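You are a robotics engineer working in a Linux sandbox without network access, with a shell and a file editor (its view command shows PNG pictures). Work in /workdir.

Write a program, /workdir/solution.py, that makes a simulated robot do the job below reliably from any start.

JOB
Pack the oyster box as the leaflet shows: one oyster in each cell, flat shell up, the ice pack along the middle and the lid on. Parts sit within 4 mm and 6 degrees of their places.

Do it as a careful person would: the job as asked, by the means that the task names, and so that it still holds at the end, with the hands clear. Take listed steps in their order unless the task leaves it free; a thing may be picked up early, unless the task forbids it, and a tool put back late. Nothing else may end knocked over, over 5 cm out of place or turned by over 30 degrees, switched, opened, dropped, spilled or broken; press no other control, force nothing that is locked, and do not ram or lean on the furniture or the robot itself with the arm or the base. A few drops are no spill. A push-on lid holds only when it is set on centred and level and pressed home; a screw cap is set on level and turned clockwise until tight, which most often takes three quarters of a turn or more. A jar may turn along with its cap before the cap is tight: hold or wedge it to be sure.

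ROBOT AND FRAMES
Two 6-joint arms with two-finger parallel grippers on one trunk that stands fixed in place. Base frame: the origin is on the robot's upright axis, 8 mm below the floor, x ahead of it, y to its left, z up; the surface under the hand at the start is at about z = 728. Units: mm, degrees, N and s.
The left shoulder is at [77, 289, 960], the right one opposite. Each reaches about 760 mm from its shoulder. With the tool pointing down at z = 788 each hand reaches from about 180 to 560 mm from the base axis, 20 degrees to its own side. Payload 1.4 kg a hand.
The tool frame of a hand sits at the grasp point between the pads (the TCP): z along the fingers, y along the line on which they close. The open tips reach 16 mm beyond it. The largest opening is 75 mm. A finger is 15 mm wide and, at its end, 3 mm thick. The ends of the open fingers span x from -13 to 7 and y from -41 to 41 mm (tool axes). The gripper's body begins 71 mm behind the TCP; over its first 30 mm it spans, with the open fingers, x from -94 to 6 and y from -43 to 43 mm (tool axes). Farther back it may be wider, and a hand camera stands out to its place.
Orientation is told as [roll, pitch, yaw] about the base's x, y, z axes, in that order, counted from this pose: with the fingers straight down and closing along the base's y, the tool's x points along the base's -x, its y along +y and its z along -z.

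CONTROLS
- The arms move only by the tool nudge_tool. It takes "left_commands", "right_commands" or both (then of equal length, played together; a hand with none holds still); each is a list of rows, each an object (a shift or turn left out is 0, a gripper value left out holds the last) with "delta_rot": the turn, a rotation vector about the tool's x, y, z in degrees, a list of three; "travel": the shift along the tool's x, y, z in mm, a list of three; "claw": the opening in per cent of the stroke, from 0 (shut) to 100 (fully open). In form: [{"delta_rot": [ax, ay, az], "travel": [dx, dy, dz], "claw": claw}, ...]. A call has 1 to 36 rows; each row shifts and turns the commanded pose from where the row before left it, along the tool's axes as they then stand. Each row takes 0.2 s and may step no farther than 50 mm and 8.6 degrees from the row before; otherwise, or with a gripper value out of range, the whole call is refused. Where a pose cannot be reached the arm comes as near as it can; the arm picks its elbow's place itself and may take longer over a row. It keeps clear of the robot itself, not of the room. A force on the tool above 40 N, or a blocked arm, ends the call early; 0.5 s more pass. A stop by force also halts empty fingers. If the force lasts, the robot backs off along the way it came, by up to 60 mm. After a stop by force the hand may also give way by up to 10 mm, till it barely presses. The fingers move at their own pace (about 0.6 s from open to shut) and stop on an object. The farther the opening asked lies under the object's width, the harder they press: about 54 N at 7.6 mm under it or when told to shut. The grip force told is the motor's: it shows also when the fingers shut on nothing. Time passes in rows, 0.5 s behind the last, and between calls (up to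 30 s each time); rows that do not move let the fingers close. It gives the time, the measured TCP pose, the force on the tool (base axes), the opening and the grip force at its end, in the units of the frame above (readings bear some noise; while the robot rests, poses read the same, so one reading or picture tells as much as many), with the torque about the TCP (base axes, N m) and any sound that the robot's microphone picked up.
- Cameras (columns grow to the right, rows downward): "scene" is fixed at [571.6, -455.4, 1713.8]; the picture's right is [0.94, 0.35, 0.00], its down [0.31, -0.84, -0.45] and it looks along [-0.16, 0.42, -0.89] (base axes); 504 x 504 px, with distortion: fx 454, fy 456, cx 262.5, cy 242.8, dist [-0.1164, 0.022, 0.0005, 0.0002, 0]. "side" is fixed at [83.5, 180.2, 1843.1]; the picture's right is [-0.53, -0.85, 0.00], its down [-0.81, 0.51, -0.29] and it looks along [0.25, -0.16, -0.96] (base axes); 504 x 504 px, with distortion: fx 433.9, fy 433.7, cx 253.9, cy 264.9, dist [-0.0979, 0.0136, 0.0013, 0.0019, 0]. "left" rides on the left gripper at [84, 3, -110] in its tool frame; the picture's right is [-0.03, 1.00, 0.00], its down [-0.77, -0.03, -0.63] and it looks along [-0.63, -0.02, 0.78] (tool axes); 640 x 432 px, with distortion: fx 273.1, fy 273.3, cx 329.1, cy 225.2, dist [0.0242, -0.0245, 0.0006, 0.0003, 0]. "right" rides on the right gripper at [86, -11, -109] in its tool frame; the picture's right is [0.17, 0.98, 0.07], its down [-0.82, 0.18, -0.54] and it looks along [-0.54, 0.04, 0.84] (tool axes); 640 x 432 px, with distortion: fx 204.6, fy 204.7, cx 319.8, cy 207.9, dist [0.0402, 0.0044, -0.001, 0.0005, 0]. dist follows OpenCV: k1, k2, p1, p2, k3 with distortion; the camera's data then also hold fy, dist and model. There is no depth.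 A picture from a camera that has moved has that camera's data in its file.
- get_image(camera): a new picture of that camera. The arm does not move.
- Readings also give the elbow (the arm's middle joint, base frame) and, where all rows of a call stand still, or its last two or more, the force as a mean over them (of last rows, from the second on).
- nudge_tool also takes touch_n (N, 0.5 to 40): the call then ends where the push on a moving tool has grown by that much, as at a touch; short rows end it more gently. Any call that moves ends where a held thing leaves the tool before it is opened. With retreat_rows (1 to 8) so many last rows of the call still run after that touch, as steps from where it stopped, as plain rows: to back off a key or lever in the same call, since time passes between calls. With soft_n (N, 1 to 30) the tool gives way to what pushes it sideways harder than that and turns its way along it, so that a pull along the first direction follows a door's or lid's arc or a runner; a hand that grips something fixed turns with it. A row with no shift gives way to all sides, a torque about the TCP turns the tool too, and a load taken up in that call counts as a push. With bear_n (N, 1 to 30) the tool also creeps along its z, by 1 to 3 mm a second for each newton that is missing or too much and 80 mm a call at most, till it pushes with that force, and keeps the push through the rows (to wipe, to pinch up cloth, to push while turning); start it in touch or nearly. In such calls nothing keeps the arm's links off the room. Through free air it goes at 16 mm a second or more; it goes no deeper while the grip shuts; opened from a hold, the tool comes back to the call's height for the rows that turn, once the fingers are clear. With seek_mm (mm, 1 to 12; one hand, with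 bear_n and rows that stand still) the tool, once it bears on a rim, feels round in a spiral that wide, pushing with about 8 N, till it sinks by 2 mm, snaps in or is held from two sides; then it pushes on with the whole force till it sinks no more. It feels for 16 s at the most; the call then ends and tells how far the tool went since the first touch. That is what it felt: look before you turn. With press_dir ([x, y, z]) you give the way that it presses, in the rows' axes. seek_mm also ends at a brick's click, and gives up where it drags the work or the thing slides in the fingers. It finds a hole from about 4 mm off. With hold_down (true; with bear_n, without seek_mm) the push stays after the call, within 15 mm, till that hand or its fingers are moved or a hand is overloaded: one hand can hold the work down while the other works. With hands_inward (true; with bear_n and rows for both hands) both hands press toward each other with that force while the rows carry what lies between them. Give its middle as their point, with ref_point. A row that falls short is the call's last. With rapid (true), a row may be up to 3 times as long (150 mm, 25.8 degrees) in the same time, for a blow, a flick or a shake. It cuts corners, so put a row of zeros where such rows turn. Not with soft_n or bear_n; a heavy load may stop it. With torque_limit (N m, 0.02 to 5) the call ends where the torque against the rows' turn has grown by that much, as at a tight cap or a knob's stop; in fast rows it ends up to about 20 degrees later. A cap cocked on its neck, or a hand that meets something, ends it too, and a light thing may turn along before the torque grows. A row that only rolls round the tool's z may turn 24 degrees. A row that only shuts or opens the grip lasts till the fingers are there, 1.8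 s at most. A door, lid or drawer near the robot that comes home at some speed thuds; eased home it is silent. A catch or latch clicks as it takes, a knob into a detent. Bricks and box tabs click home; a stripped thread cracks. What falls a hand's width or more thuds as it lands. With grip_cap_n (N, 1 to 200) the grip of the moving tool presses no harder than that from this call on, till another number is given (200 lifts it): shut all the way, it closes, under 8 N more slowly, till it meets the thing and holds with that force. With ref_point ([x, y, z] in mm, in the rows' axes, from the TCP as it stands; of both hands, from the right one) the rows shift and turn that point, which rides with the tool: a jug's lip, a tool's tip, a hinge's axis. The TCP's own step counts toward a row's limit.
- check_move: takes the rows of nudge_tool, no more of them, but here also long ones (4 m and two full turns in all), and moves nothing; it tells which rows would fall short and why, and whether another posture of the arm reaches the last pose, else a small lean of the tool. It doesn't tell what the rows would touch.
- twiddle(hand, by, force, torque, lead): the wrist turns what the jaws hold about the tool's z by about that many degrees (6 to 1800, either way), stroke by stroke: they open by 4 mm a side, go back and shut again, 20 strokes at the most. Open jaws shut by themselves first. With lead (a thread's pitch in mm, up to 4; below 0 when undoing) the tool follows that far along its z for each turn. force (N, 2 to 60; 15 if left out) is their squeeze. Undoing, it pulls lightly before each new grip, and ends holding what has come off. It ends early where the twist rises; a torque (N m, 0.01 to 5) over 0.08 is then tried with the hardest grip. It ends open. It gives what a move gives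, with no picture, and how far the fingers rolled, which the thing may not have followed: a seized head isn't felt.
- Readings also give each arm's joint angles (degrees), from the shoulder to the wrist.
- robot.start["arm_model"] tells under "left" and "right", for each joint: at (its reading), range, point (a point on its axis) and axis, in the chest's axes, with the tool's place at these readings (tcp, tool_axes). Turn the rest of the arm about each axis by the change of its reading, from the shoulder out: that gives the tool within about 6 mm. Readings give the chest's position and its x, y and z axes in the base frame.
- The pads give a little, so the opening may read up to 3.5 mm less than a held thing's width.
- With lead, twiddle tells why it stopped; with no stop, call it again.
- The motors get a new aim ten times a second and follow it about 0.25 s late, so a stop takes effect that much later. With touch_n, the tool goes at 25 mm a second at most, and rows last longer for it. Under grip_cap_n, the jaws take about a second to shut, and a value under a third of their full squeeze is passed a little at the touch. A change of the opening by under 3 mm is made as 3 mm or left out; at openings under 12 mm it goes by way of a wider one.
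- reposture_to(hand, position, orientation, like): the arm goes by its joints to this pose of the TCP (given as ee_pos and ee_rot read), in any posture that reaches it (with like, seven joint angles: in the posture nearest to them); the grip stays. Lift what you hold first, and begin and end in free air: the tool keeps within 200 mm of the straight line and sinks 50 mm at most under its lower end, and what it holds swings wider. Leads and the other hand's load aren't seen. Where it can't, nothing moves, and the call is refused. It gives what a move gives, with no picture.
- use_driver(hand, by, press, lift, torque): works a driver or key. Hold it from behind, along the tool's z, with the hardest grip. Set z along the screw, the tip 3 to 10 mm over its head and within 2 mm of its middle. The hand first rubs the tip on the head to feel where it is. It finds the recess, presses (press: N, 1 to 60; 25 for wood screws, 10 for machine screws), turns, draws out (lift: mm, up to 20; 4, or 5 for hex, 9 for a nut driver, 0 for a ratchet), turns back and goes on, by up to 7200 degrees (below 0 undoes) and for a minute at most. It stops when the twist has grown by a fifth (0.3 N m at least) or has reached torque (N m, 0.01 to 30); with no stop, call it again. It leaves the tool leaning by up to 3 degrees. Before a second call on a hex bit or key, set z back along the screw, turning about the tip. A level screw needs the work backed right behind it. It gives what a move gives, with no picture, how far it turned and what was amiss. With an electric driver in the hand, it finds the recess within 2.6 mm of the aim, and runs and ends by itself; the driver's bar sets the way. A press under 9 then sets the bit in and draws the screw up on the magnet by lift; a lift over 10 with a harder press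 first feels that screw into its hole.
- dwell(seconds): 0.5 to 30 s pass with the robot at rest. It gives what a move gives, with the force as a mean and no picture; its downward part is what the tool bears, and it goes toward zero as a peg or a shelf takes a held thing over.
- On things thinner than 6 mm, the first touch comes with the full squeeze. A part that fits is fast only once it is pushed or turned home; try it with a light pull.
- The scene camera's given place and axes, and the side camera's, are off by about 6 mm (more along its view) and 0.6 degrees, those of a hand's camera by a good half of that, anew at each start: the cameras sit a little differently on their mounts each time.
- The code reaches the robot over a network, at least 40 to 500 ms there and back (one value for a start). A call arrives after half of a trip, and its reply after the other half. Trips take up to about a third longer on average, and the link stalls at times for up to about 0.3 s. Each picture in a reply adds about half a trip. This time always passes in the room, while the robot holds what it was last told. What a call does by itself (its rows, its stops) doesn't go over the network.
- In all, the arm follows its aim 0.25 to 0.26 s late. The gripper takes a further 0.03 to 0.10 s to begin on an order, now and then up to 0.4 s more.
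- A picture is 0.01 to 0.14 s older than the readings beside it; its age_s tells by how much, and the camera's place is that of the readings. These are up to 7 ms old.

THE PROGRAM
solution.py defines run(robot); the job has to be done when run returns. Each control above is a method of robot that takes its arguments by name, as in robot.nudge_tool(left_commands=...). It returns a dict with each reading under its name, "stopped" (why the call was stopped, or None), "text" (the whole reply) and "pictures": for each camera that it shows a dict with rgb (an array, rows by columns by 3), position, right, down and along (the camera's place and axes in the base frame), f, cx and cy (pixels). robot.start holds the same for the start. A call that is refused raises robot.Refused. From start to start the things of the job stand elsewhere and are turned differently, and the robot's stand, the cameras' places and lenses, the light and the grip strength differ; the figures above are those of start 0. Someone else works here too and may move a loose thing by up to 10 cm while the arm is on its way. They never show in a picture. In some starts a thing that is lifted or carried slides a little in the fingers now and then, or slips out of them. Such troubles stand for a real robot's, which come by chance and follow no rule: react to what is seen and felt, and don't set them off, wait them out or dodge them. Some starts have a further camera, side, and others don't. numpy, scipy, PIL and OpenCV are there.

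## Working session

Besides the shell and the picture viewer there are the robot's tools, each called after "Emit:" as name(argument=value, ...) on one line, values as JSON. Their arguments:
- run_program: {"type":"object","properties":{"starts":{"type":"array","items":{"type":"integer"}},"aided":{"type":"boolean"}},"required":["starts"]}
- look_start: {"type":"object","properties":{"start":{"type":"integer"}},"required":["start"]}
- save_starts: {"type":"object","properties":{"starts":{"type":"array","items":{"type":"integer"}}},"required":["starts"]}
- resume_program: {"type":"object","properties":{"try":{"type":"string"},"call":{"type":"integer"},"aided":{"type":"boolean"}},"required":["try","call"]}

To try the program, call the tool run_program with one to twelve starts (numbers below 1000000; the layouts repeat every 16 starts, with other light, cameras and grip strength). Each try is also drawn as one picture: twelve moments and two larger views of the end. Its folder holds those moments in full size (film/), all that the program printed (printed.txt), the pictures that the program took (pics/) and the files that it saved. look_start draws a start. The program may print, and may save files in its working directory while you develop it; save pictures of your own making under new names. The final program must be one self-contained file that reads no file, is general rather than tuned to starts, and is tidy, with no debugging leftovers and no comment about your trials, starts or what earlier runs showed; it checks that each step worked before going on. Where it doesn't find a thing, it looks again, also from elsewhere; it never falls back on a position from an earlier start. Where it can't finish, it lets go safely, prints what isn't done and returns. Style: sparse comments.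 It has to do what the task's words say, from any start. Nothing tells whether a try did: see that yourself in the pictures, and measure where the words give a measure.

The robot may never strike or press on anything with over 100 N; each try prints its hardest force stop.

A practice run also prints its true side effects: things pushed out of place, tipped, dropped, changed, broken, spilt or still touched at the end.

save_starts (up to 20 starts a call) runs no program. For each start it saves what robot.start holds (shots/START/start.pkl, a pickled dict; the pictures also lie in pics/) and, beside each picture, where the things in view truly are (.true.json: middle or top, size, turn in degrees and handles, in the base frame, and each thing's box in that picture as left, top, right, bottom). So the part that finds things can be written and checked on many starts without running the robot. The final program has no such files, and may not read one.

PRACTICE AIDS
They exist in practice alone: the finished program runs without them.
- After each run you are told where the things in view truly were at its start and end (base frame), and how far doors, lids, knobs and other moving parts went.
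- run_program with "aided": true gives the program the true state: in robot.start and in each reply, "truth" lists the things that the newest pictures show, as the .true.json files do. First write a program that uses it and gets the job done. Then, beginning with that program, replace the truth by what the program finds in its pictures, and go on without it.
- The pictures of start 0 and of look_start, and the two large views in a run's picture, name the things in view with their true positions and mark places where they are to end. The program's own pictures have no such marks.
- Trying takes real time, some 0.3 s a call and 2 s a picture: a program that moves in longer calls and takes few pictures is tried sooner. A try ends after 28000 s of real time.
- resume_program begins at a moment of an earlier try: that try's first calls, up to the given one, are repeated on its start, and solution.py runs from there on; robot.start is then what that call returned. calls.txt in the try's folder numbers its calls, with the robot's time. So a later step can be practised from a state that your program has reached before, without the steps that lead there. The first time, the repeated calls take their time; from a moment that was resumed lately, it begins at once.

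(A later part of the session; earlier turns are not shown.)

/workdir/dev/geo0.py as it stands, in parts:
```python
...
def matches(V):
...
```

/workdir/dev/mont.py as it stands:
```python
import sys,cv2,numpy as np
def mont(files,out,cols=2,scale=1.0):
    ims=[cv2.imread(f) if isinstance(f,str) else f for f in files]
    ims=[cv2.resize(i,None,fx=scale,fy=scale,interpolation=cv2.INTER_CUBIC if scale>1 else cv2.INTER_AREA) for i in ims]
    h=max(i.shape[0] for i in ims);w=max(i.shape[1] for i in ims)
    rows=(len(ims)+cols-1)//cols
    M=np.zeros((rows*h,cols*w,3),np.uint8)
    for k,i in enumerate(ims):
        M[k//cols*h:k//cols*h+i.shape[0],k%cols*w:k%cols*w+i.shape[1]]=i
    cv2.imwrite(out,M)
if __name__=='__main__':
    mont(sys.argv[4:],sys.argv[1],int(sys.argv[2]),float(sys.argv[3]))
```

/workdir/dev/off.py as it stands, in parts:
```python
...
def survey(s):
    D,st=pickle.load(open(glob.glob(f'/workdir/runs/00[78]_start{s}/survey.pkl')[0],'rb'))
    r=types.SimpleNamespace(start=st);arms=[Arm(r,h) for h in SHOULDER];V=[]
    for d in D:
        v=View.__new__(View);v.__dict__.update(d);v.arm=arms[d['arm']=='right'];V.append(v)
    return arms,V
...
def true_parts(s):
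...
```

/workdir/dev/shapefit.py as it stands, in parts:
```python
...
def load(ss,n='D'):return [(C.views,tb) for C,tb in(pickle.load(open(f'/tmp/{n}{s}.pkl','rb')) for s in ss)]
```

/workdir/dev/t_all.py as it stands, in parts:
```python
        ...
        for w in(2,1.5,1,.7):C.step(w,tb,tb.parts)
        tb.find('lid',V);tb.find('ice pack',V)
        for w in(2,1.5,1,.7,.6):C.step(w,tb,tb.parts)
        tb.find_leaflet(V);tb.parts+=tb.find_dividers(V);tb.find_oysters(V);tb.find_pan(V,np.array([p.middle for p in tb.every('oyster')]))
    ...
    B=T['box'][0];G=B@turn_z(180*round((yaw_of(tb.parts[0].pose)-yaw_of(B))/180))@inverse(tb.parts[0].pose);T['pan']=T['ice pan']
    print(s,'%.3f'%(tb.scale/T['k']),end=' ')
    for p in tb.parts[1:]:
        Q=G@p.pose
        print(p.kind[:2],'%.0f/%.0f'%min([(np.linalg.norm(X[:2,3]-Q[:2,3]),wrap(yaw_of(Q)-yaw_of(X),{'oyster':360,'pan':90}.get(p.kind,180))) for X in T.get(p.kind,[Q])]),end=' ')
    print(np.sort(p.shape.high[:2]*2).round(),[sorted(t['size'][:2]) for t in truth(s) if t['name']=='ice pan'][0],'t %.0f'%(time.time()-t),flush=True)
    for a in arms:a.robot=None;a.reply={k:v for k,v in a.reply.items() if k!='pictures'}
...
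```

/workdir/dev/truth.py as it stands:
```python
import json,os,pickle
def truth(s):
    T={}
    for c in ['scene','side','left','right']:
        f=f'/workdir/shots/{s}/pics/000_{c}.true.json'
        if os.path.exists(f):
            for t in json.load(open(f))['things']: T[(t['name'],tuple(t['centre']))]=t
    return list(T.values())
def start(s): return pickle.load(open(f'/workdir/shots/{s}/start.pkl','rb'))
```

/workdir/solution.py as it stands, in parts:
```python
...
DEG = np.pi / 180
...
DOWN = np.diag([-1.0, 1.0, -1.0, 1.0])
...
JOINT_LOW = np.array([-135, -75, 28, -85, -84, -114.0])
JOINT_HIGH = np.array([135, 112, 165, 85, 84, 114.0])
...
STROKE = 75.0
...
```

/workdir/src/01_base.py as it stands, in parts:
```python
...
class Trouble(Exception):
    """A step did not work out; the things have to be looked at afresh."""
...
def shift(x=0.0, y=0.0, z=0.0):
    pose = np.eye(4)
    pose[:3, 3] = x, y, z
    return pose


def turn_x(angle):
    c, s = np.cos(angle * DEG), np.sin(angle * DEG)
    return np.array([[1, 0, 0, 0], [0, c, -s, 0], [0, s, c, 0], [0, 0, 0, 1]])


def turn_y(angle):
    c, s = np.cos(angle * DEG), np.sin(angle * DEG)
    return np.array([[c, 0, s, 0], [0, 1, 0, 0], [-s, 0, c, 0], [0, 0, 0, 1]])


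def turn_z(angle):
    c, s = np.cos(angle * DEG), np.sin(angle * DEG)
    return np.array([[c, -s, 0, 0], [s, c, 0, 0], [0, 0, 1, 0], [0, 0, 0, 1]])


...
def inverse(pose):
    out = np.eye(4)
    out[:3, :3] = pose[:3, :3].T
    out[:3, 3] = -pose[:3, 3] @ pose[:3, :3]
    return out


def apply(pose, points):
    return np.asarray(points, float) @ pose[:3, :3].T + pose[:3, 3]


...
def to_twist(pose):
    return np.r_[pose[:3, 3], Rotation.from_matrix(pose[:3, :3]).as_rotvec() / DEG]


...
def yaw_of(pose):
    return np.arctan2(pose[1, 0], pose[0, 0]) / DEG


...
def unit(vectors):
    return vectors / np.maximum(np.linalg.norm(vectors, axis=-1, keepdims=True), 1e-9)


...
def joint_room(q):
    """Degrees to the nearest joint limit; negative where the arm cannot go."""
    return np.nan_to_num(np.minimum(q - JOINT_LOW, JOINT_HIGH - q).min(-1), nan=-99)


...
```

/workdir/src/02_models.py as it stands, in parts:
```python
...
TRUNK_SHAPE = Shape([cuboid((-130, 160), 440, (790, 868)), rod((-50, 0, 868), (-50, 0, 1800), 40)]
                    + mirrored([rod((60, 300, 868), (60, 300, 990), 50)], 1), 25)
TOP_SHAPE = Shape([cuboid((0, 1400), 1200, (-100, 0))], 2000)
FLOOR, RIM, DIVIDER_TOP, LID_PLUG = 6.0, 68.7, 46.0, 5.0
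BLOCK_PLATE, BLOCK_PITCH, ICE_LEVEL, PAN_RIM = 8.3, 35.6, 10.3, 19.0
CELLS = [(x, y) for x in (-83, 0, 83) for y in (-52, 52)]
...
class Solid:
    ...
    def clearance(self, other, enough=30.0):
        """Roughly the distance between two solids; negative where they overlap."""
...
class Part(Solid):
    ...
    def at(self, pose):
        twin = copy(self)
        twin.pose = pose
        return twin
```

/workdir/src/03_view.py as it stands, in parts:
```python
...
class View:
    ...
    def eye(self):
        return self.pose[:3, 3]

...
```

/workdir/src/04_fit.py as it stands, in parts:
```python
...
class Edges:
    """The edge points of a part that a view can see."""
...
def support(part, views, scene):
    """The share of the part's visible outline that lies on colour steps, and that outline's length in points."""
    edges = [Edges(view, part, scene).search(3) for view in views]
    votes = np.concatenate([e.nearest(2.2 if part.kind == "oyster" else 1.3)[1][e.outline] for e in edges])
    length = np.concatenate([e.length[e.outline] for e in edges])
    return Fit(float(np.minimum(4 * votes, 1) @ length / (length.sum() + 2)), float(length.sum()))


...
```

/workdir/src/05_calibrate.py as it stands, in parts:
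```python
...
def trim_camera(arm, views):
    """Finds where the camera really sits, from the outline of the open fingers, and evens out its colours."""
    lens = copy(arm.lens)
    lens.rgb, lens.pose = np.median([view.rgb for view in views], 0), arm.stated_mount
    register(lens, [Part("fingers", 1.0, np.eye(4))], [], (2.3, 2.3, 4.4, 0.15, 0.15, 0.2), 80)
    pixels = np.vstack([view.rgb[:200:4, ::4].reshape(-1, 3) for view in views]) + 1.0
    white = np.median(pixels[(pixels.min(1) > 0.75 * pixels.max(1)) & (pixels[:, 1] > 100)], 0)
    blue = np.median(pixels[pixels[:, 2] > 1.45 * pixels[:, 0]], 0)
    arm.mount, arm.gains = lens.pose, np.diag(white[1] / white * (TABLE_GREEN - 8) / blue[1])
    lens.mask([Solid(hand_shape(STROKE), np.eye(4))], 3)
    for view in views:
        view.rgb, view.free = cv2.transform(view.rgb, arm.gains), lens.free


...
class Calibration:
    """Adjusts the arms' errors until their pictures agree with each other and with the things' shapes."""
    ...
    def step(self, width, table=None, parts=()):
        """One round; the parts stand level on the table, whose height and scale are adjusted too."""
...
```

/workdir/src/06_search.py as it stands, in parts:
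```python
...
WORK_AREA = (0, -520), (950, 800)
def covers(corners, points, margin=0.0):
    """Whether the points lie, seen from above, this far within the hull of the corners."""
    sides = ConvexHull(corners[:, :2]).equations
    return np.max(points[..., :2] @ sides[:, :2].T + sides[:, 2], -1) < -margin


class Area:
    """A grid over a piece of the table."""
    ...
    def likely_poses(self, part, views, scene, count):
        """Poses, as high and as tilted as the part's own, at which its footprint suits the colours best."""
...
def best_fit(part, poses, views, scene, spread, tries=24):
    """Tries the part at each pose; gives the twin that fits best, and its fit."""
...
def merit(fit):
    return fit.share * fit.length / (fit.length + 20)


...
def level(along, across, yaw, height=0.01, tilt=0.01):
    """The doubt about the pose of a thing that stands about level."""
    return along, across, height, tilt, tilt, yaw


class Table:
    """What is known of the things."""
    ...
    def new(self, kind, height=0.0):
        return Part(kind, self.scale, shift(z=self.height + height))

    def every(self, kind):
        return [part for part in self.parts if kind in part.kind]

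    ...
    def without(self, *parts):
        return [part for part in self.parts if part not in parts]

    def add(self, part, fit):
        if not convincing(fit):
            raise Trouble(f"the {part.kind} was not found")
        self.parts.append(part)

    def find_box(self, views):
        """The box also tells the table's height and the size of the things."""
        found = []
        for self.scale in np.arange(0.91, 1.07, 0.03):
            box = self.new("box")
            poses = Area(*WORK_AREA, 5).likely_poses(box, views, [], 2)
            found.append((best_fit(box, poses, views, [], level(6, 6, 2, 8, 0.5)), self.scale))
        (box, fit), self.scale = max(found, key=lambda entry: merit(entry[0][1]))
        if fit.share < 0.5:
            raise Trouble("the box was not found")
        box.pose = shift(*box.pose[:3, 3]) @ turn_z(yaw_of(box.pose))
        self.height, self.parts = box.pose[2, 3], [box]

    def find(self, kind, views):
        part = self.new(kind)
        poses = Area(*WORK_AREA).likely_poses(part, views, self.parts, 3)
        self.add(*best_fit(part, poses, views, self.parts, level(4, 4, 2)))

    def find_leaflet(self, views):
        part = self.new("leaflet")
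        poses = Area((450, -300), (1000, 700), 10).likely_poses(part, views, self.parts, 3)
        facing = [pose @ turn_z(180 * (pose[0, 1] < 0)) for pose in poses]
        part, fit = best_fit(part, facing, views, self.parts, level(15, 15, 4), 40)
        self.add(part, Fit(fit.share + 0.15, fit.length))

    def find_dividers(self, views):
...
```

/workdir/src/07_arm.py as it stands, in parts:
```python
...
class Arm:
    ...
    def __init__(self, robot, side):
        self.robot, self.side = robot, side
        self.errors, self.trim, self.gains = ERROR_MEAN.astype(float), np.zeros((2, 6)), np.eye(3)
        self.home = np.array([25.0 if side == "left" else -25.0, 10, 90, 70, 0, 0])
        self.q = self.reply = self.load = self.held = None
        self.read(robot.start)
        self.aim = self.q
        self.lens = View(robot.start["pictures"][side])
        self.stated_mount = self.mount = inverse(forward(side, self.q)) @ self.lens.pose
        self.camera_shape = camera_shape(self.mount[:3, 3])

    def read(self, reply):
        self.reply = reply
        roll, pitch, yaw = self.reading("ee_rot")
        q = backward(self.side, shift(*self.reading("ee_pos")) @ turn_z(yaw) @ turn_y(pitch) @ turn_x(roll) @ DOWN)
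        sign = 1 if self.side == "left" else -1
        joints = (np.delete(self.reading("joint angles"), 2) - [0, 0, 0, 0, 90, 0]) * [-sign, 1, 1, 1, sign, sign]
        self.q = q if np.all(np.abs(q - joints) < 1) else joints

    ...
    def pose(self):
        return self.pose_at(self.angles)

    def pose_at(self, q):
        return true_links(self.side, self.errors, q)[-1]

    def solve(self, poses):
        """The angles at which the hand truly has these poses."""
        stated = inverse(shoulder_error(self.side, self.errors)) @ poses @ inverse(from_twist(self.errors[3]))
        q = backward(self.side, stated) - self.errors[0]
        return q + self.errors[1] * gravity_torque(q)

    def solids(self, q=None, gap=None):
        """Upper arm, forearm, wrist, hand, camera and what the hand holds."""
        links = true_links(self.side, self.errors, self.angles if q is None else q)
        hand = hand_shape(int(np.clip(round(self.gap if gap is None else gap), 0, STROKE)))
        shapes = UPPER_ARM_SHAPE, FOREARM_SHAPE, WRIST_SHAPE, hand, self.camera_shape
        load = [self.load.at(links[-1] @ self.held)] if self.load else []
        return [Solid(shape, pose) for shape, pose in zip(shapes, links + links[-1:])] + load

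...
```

```bash
cd /workdir/dev && export OMP_NUM_THREADS=1 OPENBLAS_NUM_THREADS=1 && python3 - <<'E'
from off import *
s=25
arms,V=survey(s);T=true_parts(s)
for a in arms:trim_camera(a,[v for v in V if v.arm is a]);print(to_twist(inverse(a.stated_mount)@a.mount),np.diag(a.gains))
for a in pickle.load(open('/tmp/D25.pkl','rb'))[0].arms:print(to_twist(inverse(a.stated_mount)@a.mount))
C=Calibration(arms,V);tb=Table()
for w in(20,12,8,4,2,1,.7,.5,.5):C.step(w)
i,j=C.matches[:2];print(np.bincount(np.r_[i,j]),((i<12)&(j>=12)).sum(),C.wobble.std(0))
tb.find_box(V);print(tb.scale,T['k'],tb.height,T['box'][0][:3,3],tb.parts[0].pose[:3,3])
for w in(2,1.5,1,.7,3,3,2,2,1.5,1,.7):C.step(w,tb,tb.parts);print(w,tb.scale,support(tb.parts[0],V[:12],tb.parts),support(tb.parts[0],V[12:],tb.parts))
p=tb.new('lid');print(best_fit(p,Area(*WORK_AREA).likely_poses(p,V,tb.parts,3),V,tb.parts,level(4,4,2))[1])
E
```

```text
[-1.98  0.29  2.71 -0.01 -0.04 -0.14] [0.97 1.1  1.12]
[ 1.78 -2.78 10.08  0.02  0.03 -0.05] [0.88 1.04 1.02]
[-1.64  0.16  3.61  0.05 -0.14 -0.19]
[ 1.69 -2.85  9.67 -0.13  0.11 -0.05]
[409 397 207 293 278 396 281 231 533 469 285 172 302 374 367 111 210  31  20  88 217 355 219 135] 927 [0.06 0.07 0.05 0.02 0.02 0.01]
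0.9400000000000001 0.959915611814346 712.9082952990863 [326. 128. 712.] [324.43 130.98 712.91]
2 0.9427469510916995 Fit(share=0.9015672616979487, length=2158.7643990853285) Fit(share=0.883843580493713, length=1200.7511576359045)
1.5 0.9414574891822295 Fit(share=0.9111393809288235, length=2162.696479957355) Fit(share=0.8965245975347171, length=1200.9126554455183)
1 0.9402173261956606 Fit(share=0.9146405232813831, length=2161.2838960619465) Fit(share=0.9070732862045587, length=1204.6570697557845)
0.7 0.9386927456376207 Fit(share=0.9152940824204554, length=2163.107996223154) Fit(share=0.9052680992865436, length=1202.629183462148)
3 0.945285717000853 Fit(share=0.8955103359201354, length=2156.9539278485136) Fit(share=0.9007089392353832, length=1198.587560839596)
3 0.9484481902396549 Fit(share=0.8914738697010555, length=2154.341743045024) Fit(share=0.8988446236460078, length=1199.451246785571)
2 0.9492945684178248 Fit(share=0.8981698294956539, length=2154.2473377910583) Fit(share=0.9006506476317395, length=1197.2632062970556)
2 0.9495514466388364 Fit(share=0.8957722384997809, length=2155.3743776436954) Fit(share=0.8991668322966829, length=1200.199774148711)
1.5 0.94928706267343 Fit(share=0.9038172960165948, length=2153.7455199257383) Fit(share=0.9040053179867074, length=1194.6304056804202)
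1 0.9492948470982848 Fit(share=0.90389779707682, length=2158.96863786229) Fit(share=0.9044972968303938, length=1192.949197149085)
0.7 0.9490869468126198 Fit(share=0.9072564627193324, length=2157.812731774814) Fit(share=0.9015395812231048, length=1193.867339192112)
Fit(share=0.6532675629065101, length=1304.6921907800813)
```

```bash
cd /workdir && export OMP_NUM_THREADS=1 OPENBLAS_NUM_THREADS=1 && python3 - <<'E'
p='src/06_search.py';s=open(p).read()
a=s.index('    def add(self');b=s.index('    def find(self')
s=s[:a]+'''    def add(self, part, fit):
        if merit(fit) < 0.55:
            raise Trouble(f"the {part.kind} was not found")
        self.parts.append(part)

    def find_lid(self, views):
        """The lid also tells the table's height and the size of the things."""
        found = []
        for self.scale in np.arange(0.91, 1.08, 0.02):
            lid = self.new("lid")
            poses = Area(*WORK_AREA, 5).likely_poses(lid, views, [], 2)
            found.append((best_fit(lid, poses, views, [], level(6, 6, 2, 8, 0.5)), self.scale))
        (lid, fit), self.scale = max(found, key=lambda entry: merit(entry[0][1]))
        lid.pose = shift(*lid.pose[:3, 3]) @ turn_z(yaw_of(lid.pose))
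        self.height = lid.pose[2, 3]
        self.add(lid, fit)

'''+s[b:]
s=s.replace('''        part, fit = best_fit(part, facing, views, self.parts, level(15, 15, 4), 40)
        self.add(part, Fit(fit.share + 0.15, fit.length))
''','''        self.add(*best_fit(part, facing, views, self.parts, level(15, 15, 4), 40))
''').replace("self.parts, level(4, 4, 2)))","self.parts, level(5, 5, 2), 40))")
open(p,'w').write(s)
p='dev/t_all.py';s=open(p).read()
s=s.replace("tb.find_box(V)\n        for w in(2,1.5,1,.7)","tb.find_lid(V)\n        for w in(3,2,1.5,1)").replace("tb.find('lid',V)","tb.find('box',V)").replace("in(2,1.5,1,.7,.6)","in(3,2,1.5,1,.7,.6,.6)")
s=s.replace("print(s,'%.3f'%(tb.scale/T['k']),end=' ')","print(s,'%.3f'%(tb.scale/T['k']),np.array([support(p,V,tb.parts).share for p in tb.parts[:3]]),end=' ')").replace("tb.parts[0].pose","tb.parts[1].pose").replace("tb.parts[1:]:","tb.parts[4:]:")
s=s.replace("np.sort(p.shape.high[:2]*2).round(),[sorted(t['size'][:2]) for t in truth(s) if t['name']=='ice pan'][0],","")
open(p,'w').write(s)
E
cd dev;(python3 t_all.py 16 17 18 19 20 21 22 23 > /tmp/a.txt &  python3 t_all.py 24 25 26 27 28 29 30 31 > /tmp/b.txt; wait); cat /tmp/a.txt /tmp/b.txt | sed 's/oy //g'
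```

```text
16 1.001 [0.99 0.97 0.96] lo 4/0 sh 6/0 sh 6/0 bl 6/0 2/2 2/1 2/0 2/1 2/3 1/0 pa 3/1 t 29
17 1.004 [0.99 0.98 0.98] lo 1/-1 sh 5/-1 sh 3/-0 bl 5/-1 2/-1 3/-1 2/-1 2/-1 4/-0 3/2 pa 3/-0 t 27
18 1.005 [0.97 0.95 0.92] lo 1/0 sh 4/0 sh 7/-0 bl 4/0 1/3 2/-0 2/1 2/-0 1/1 2/2 pa 2/1 t 26
19 0.998 [0.97 0.97 0.97] lo 2/0 sh 2/0 sh 4/-0 bl 2/0 2/0 0/-1 1/1 2/0 2/-1 1/-1 pa 2/-0 t 26
20 the ice pack was not found
20 1.006 [0.98 0.87] t 16
21 1.001 [0.91 0.98 0.98] lo 2/1 sh 2/1 sh 3/1 bl 2/1 3/-1 3/1 1/2 2/0 1/0 1/-0 pa 2/0 t 24
22 1.003 [0.97 0.95 0.96] lo 3/0 sh 2/0 sh 3/1 bl 2/0 1/-0 1/-0 2/-0 1/1 1/-0 1/1 pa 8/0 t 28
23 1.002 [0.96 0.96 0.95] lo 4/1 sh 4/0 sh 5/1 bl 4/0 2/0 3/-1 3/5 3/2 1/-0 2/1 pa 2/0 t 28
24 0.998 [0.97 0.96 0.92] lo 2/-0 sh 2/0 sh 2/0 bl 2/0 2/-0 1/0 1/-1 1/-1 4/-7 1/0 pa 3/-0 t 29
25 1.000 [0.99 0.95 0.98] lo 4/1 sh 5/1 sh 5/1 bl 5/1 3/0 2/0 3/0 2/4 5/-0 3/1 pa 4/-0 t 28
26 0.998 [0.98 0.96 0.95] lo 2/0 sh 3/1 sh 8/5 bl 3/1 0/0 1/1 1/1 1/2 1/-0 0/1 pa 2/1 t 27
27 the ice pack was not found
27 0.999 [0.97 0.88] t 17
28 0.999 [0.98 0.96 0.94] lo 2/-1 sh 2/0 sh 17/12 bl 2/0 5/-1 3/1 4/-1 4/-1 3/-1 3/-0 pa 3/-1 t 26
29 0.997 [0.96 0.97 0.96] lo 2/-1 sh 3/0 sh 3/-1 bl 3/0 3/-1 3/-1 4/-0 4/-0 3/1 4/-1 pa 4/-0 t 25
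30 the ice pack was not found
30 1.000 [0.98 0.91] t 19
31 1.000 [0.96 0.95 0.96] lo 10/-0 sh 3/0 sh 3/0 bl 3/0 1/-0 2/-1 1/-1 2/1 1/-0 2/-0 pa 3/0 t 28
```

```bash
cd /workdir && export OMP_NUM_THREADS=1 OPENBLAS_NUM_THREADS=1 && sed -i 's/\[25.0 if side == "left" else -25.0, 10/[35.0 if side == "left" else -35.0, 10/' src/07_arm.py && cat > src/08_plan.py <<'E'


# ---------------------------------------------------------------- planning

# Where along a thing the pads may take it, how high, its width there, and how far the hand may lean.
Grip = namedtuple("Grip", "places height width pitch roll")
GRIPS = {
    "long divider": Grip((0, -14, 14, -66, 66), 28, 4, 30, 8),
    "short divider": Grip((-22, 22, -55, 55), 28, 4, 30, 8),
    "oyster": Grip((-8,), 22, 51.5, 40, 8),
    "ice pack": Grip((0, -25, 25, -50, 50), 11.5, 54, 50, 12),
    "lid": Grip((0, -15, 15), 19, 15.4, 30, 12),
}
PAD = (-2, 0, 7.5)
TRUNK = Solid(TRUNK_SHAPE, np.eye(4))


@lru_cache(None)
def grasps(kind, scale):
    """The hand's poses in the thing's frame as it takes it and as it then holds it, and what each costs."""
    grip, taking, holding, costs = GRIPS[kind], [], [], []
    for x, yaw, pitch, roll in itertools.product(grip.places, (0, 180), range(-grip.pitch, grip.pitch + 1, 10),
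                                                 np.linspace(-grip.roll, grip.roll, 5)):
        place = shift(x * scale, 0, grip.height * scale + 0.05 * abs(pitch))
        hand = turn_z(yaw) @ turn_y(pitch) @ DOWN @ inverse(shift(*PAD))
        taking.append(place @ turn_x(roll) @ hand)
        holding.append(taking[-1] if kind == "oyster" else place @ hand)
        costs.append((pitch / 20) ** 2 + (roll / 6) ** 2 + (x / 40) ** 2)
    return np.array(taking), np.array(holding), np.array(costs)


def room(arm, q, scene, gap=None, enough=15.0):
    """The least distance between the arm, with its load, and anything else."""
    least = enough
    for k, (solid, margin) in enumerate(zip(arm.solids(q, gap), (10, 10, 10, 0, 5, 0))):
        for other in scene + [TRUNK] * (k > 1):
            least = min(least, solid.clearance(other, enough + margin) - margin)
    return least


def information(view, part, scene):
    """What a view would tell of a part's pose, in units of 2 mm and one degree."""
    edges = Edges(view, part, scene)
    jacobian = edges.jacobian(part.pose) * (2, 2, 2, 1, 1, 1)
    return 0.05 * jacobian.T * edges.length @ jacobian


class Planner:
    def __init__(self, arms, table):
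        self.arms, self.table, self.random = arms, table, np.random.default_rng(0)

    def other(self, arm):
        return self.arms[arm is self.arms[0]]

    def things(self, *ignored):
        return self.table.without(*ignored) + [Solid(TOP_SHAPE, shift(z=self.table.height))]

    def obstacles(self, arm):
        return self.things(*[each.load for each in self.arms]) + self.other(arm).solids()

    def in_box(self, poses):
        box = self.table.the("box")
        return covers(apply(box.pose, box.shape.corners), poses[..., :3, 3])

    def rise(self, poses):
        """How far a thing has to be lifted from there to be free."""
        over_rim = self.table.height + RIM * self.table.scale + 14 - poses[..., 2, 3]
        return np.maximum(30, self.in_box(poses) * over_rim)

    def route(self, arm, goal, gap=None):
        """Waypoints on a free way to these joint angles."""
        scene, start = self.obstacles(arm), arm.angles
        margin = min(room(arm, start, scene), room(arm, goal, scene, gap)) - 3

        def free(a, b):
            path = np.linspace(a, b, int(np.max(np.abs(b - a) / (2.5, 2.5, 3, 5, 5, 10))) + 2)
            return all(room(arm, q, scene, gap) > margin for q in path[1:])

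        def lifted(q, angle):
            return [np.clip(q + (0, -angle, 0, angle, 0, 0), JOINT_LOW, JOINT_HIGH)] * (angle > 0)

        drawn_in = np.r_[(start[0] + goal[0]) / 2, 0, 100, 75, (start[4:] + goal[4:]) / 2]
        for middle in ([], [drawn_in], [arm.home]):
            for first, last in sorted(itertools.product((0, 6, 14, 26), repeat=2), key=sum):
                waypoints = lifted(start, first) + middle + lifted(goal, last) + [goal]
                if all(free(a, b) for a, b in zip([start] + waypoints, waypoints)):
                    return waypoints
        raise Trouble(f"there is no free way for the {arm.side} arm")

    def viewpoint(self, arms, parts, known=(), keep_clear=()):
        """The arm and the joint angles whose picture would add most to the known views of these parts."""
        choices = []
        for arm in arms:
            scene = self.obstacles(arm) + list(keep_clear)
            screens = self.table.parts + self.other(arm).solids()[:5] + [TRUNK]
            before = [np.eye(6) + sum(information(view, part, screens) for view in known) for part in parts]
            candidates = (q for q in self.postures_facing(arm, parts[0].middle) if room(arm, q, scene, enough=30) > 28)
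            for q in itertools.islice(candidates, 50):
                view = copy(arm.lens)
                view.pose = arm.pose_at(q) @ arm.mount
                gain = sum(np.linalg.slogdet(old + information(view, part, screens))[1] - np.linalg.slogdet(old)[1]
                           for old, part in zip(before, parts))
                choices.append((gain / len(parts) - np.abs(q - arm.q).max() / 200, arm, q))
        if not choices:
            raise Trouble(f"no hand can look at the {parts[0].kind}")
        return max(choices, key=lambda choice: choice[0])[1:]

    def postures_facing(self, arm, point, count=3000):
        """Joint angles at which the camera faces the point, the nearest first."""
        poses = np.tile(np.eye(4), (count, 1, 1))
        angles = self.random.uniform(-1, 1, (count, 3)) * (180, 35, 35)
        poses[:, :3, :3] = Rotation.from_euler("zyx", angles, degrees=True).as_matrix() @ DOWN[:3, :3]
        rays = unit(self.random.uniform((-0.45, -0.4, 1), (0.45, -0.05, 1), (count, 3)))
        sights = apply(arm.mount, rays * np.linspace(190, 550, count)[:, None])
        poses[:, :3, 3] = point - np.einsum("nij,nj->ni", poses[:, :3, :3], sights)
        q = arm.solve(poses)
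        return q[(joint_room(q) > 2) & (poses[:, 2, 3] > self.table.height + 100)]

    def opening(self, arm, part, pose):
        """The finger gap that leaves as much room to the part as to its neighbours."""
        width, q, scene = GRIPS[part.kind].width * self.table.scale, arm.solve(pose), self.things(part)[:-1]
        if joint_room(q) < 0:
            raise Trouble(f"the {arm.side} arm does not reach there")
        gaps = np.minimum(width + np.arange(24, 5, -3), STROKE)
        return max(gaps, key=lambda gap: min((gap - width) / 2, round(room(arm, q, scene, gap)) + 2))

    def relay_spots(self, part):
        """Poses on the ice or on the table at which a thing may be put down to be taken anew."""
        if part.kind not in ("oyster", "ice pack"):
            return np.zeros((0, 4, 4))
        grid, spots = Area((200, -400), (640, 300), 20).grid.reshape(-1, 2), []
        outlines = [apply(other.pose, other.shape.corners) for other in self.table.without(part)]
        pan = self.table.the("pan")
        on_ice = covers(apply(pan.pose, pan.shape.corners), grid, 36)
        taken = np.sum([covers(outline, grid, -34) for outline in outlines], 0) > on_ice
        usable = covers(np.vstack(outlines), grid, 36) & ~taken
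        for (x, y), ice in zip(grid[usable], on_ice[usable]):
            spots.append(shift(x, y, self.table.height + ICE_LEVEL * ice))
        return (np.reshape(spots, (-1, 1, 4, 4)) @ [turn_z(yaw) for yaw in range(0, 360, 20)]).reshape(-1, 4, 4)

    def reach_costs(self, poses, hands):
        """For each pose of a thing, each arm and each grasp: how near the joints come to their limits."""
        low = poses[:, None] @ hands
        high = low.copy()
        high[..., 2, 3] += self.rise(poses)[:, None]
        spare = np.stack([np.minimum(joint_room(arm.solve(low)), joint_room(arm.solve(high))) for arm in self.arms], 1)
        return np.where(spare > 3, 12 / np.maximum(spare, 3), np.inf)

    def first_leg(self, part, goals):
        """Arm, grasp and destination of the next carry that brings the part toward one of the goals."""
        taking, holding, base = grasps(part.kind, self.table.scale)
        scene, gap = self.things(part), GRIPS[part.kind].width * self.table.scale + 6
        start, end = Stations(self, part.pose[None], taking, base), Stations(self, np.array(goals), holding, 0)
        plans = [[start, end]]
        while True:
            total, picks = min((cheapest(plan) for plan in plans), key=lambda choice: choice[0])
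            if total > 10 and len(plans) == 1 and len(spots := self.relay_spots(part)):
                on_table = spots[:, 2, 3, None, None] < self.table.height + 1
                plans.append([start, Stations(self, spots, holding, 8 + 3 * on_table, part),
                              Stations(self, spots, taking, base), end])
            elif total == np.inf:
                raise Trouble(f"no hand can bring the {part.kind} to its place")
            elif all([stations.checked(index, scene, gap) for stations, index in picks]):
                stations, (place, arm, grasp) = picks[1]
                return self.arms[arm], taking[grasp], holding[grasp], stations.poses[place]


class Stations:
    """Poses of a thing, with the cost of each arm's grasps there. Collisions are checked only when it matters."""

    def __init__(self, planner, poses, hands, extra, visitor=None):
        self.arms, self.poses, self.hands, self.visitor, self.done = planner.arms, poses, hands, visitor, set()
        self.costs = extra + np.vstack([planner.reach_costs(poses[k:k + 200], hands) for k in range(0, len(poses), 200)])

    def checked(self, index, scene, gap):
        """Whether this cost was final already; if not, it is now."""
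        if index in self.done:
            return True
        self.done.add(index)
        place, arm, grasp = index
        if self.visitor and min(self.visitor.at(self.poses[place]).clearance(other) for other in scene[:-1]) < 7:
            self.costs[place] = np.inf
        else:
            space = room(self.arms[arm], self.arms[arm].solve(self.poses[place] @ self.hands[grasp]), scene, gap, 6)
            self.costs[index] += 6 / (space + 2) if space > -0.5 else np.inf
        return False


def cheapest(plan):
    """The least cost of a plan of one or two carries, and the entry that it uses at each of its stations."""
    def least(costs):
        return np.unravel_index(costs.argmin(), costs.shape)

    first = plan[0].costs + plan[1].costs
    if len(plan) == 2:
        index = least(first)
        return first[index], list(zip(plan, [(0, *index[1:]), index]))
    second = plan[2].costs + plan[3].costs.min(0)
    totals = first.min((1, 2)) + second.min((1, 2))
    spot = totals.argmin()
    down, up = least(first[spot]), least(second[spot])
    goal = plan[3].costs[:, up[0], up[1]].argmin()
    return totals[spot], list(zip(plan, [(0, *down), (spot, *down), (spot, *up), (goal, *up)]))
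E
python3 - <<'E'
p='/workdir/src/05_calibrate.py';s=open(p).read()
s=s.replace('''    lens = copy(arm.lens)
''','''    lens = arm.lens
''')
open(p,'w').write(s)
p='/workdir/dev/t_all.py';s=open(p).read()
s=s.replace("tb.find('box',V);tb","tb.find('box',V)\n        for w in(3,2,1.5,1):C.step(w,tb,tb.parts)\n        tb")
open(p,'w').write(s)
E
cd dev;(python3 t_all.py 20 27 > /tmp/a.txt &  python3 t_all.py 30 > /tmp/b.txt; wait); cat /tmp/a.txt /tmp/b.txt | sed 's/oy //g'
cat > t_plan.py <<'E'
from off import *
def desc(g):
    z=g[:3,2];return 'x%.0f p%.0f r%.0f'%(apply(g,PAD)[0],np.arcsin(g[2,0])/DEG,np.arcsin(g[2,1])/DEG)
for s in map(int,sys.argv[1:]):
    C,tb=pickle.load(open(f'/tmp/G{s}.pkl','rb'));pl=Planner(C.arms,tb);k=tb.scale;box=tb.the('box');t=time.time()
    for a in C.arms:a.q=a.aim=a.home
    def go(p,places):
        goals=[box.pose@x for x in places]
        print(p.kind[:2],end=':')
        for n in range(3):
            try:a,g,h,X=pl.first_leg(p,goals)
            except Trouble as e:print('FAIL',end=' ');p.pose=goals[0];break
            print(a.side[0].upper(),desc(g),end=',' if X[2,3]>tb.height+1 else 'T,');p.pose=X
            if pl.in_box(X):break
        print(end='| ')
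    both=lambda x,y,z,w=0:[shift(x*k,y*k,z*k)@turn_z(w+a) for a in(0,180)]
    print(s,end=' ')
    go(tb.the('long'),both(0,0,FLOOR))
    for p,x in zip(tb.every('short'),(-41,41)):go(p,both(x,0,FLOOR,90))
    O=tb.every('oyster');tk,hd,base=grasps('oyster',k);S=pl.reach_costs(np.array([o.pose for o in O]),tk)+base;R=[]
    for w in(90,-90):
        cells=np.array([shift(x*k,y*k,FLOOR*k)@turn_z(w) for x,y in CELLS]);E=pl.reach_costs(box.pose@cells,hd)
        c=np.minimum((S[:,None]+E).min((2,3)),8+(E+base).min((1,2)).clip(0,50));i,j=linear_sum_assignment(c);R.append((c[i,j].sum(),c[i,j],cells[j]))
    _,c,cells=min(R,key=lambda r:r[0])
    for i in np.argsort(c):go(O[i],[cells[i]])
    go(tb.the('ice pack'),both(0,0,DIVIDER_TOP));go(tb.the('lid'),both(0,0,RIM-LID_PLUG));print('t %.0f'%(time.time()-t),flush=True)
E
(python3 t_plan.py 16 17 18 19 20 21 22 23 > /tmp/a.txt &  python3 t_plan.py 24 25 26 27 28 29 30 31 > /tmp/b.txt; wait); cat /tmp/a.txt /tmp/b.txt | sed 's/oy://g; s/ [xpr]-\?0//g; s/ x-[78]//g'
```

```text
20 1.008 [0.97 0.95 0.94] lo 1/-0 sh 2/-0 sh 4/-0 bl 2/-0 5/3 3/-0 4/0 3/-0 3/2 3/-0 pa 3/-0 t 29
27 0.998 [0.96 0.96 0.94] lo 7/0 sh 7/0 sh 6/0 bl 0/0 1/1 1/-0 2/6 2/0 1/1 1/-0 pa 4/1 t 30
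30 1.002 [0.98 0.96 0.95] lo 3/0 sh 4/-0 sh 5/0 bl 4/-0 1/1 2/0 1/1 1/0 2/0 1/-1 pa 2/1 t 31
16 lo:L p-10,| sh:L x22 p10,| sh:L x22 p10 r8,| R r4,| R p-10,| L,| L p-10 r-4,| R p-10 r-4,| R p10,L r-4,| ic:R p-20,| li:L p-10,| t 3
17 lo:L p-20 r-8,| sh:FAIL | sh:FAIL | R r4,| R p-20,| L p-10 r-4,| R,L r-4,| FAIL | R,L,| ic:R x26 p-20,| li:L p-10,| t 5
18 lo:L x14 p10 r8,| sh:FAIL | sh:FAIL | R r-4,| L p-10,| R p-20,| R,L p-10 r-4,| R,L r4,| R,L p-10 r4,| ic:FAIL | li:L,| t 17
19 lo:L,| sh:L x-21,| sh:L x-21,| L r4,| L p-10 r-4,| L p-10,| L r-4,| L,| R,L p-10 r4,| ic:L x-24 p-40 r6,| li:L,| t 13
20 lo:L,| sh:L x22 p10 r8,| sh:FAIL | L p-10 r-4,| R,L p-10 r-4,| R p-30,| R,L r4,| R p-10,L r-4,| L p-40,| ic:FAIL | li:L p-10,| t 9
21 lo:L,| sh:L x-21 p-10,| sh:L x-21 p-10,| L r4,| L,| R,L p-10 r-4,| R,L p-10 r4,| R,L r-4,| R,L p-10,| ic:R x-47 p-40,L,| li:L,| t 46
22 lo:L p-10,| sh:L x20 p-10,| sh:L x20 p-20 r-4,| L,| R,L r4,| R p20,L r-4,| R,L r4,| R,L r-4,| R p-20 r-4,| ic:R x-23 p-30,| li:L,| t 9
23 lo:L r4,| sh:FAIL | sh:FAIL | L p-10 r4,| L r4,| L p-20,| R p-10,L r-4,| R p-40,| R,L p-10 r-4,| ic:FAIL | li:L,| t 11
24 lo:L,| sh:L x-21,| sh:L x-21,| R p-10 r8,| L r4,| R p-10 r4,| R p-10,| R p-10 r-8,| L p-20 r-4,| ic:R p-20,| li:L,| t 2
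25 lo:L,| sh:L x-21,| sh:L x-21,| L p-10 r4,| R r4,| R p-10,| R p20,L r4,| R p20,L r-4,| R p20,L,| ic:R p-10,| li:L,| t 10
26 lo:L p-30 r-8,| sh:FAIL | sh:FAIL | R p-10 r4,| L p-10,| FAIL | L p-30,| FAIL | R p10,L r-4,| ic:R p-30,| li:L p-10,| t 4
27 lo:FAIL | sh:FAIL | sh:FAIL | R p-10 r-4,| R p-20,| FAIL | FAIL | R,L p-30,| FAIL | ic:R x-25 p-40 r-6,| li:L p-10,| t 9
28 lo:L p-10,| sh:L x21 p-10,| sh:L x21 p-10 r-4,| L p-10,| R,L r4,| R,L r-4,| R,L r-4,| R,L,| R,L r4,| ic:R p-40 r-6,| li:L,| t 19
29 lo:L,| sh:L x-21,| sh:L x-21,| R,L r4,| L p-10 r4,| L p-10,| R p-10,L r-4,| L p-10 r-4,| R,L r-4,| ic:R p10 r6,L,| li:L,| t 27
30 lo:L x14 p10,| sh:L x23 r8,| sh:FAIL | L,| R r-4,| R r-4,| R,L r4,| L p-20,| R,L p-10 r4,| ic:R x26 p-20,| li:L,| t 4
31 lo:L,| sh:L x-21,| sh:L x-21 p-10,| L,| L r4,| L r4,| L p-10,| R,L r-4,| R,L r-4,| ic:R p-30,L,| li:L,| t 27
```

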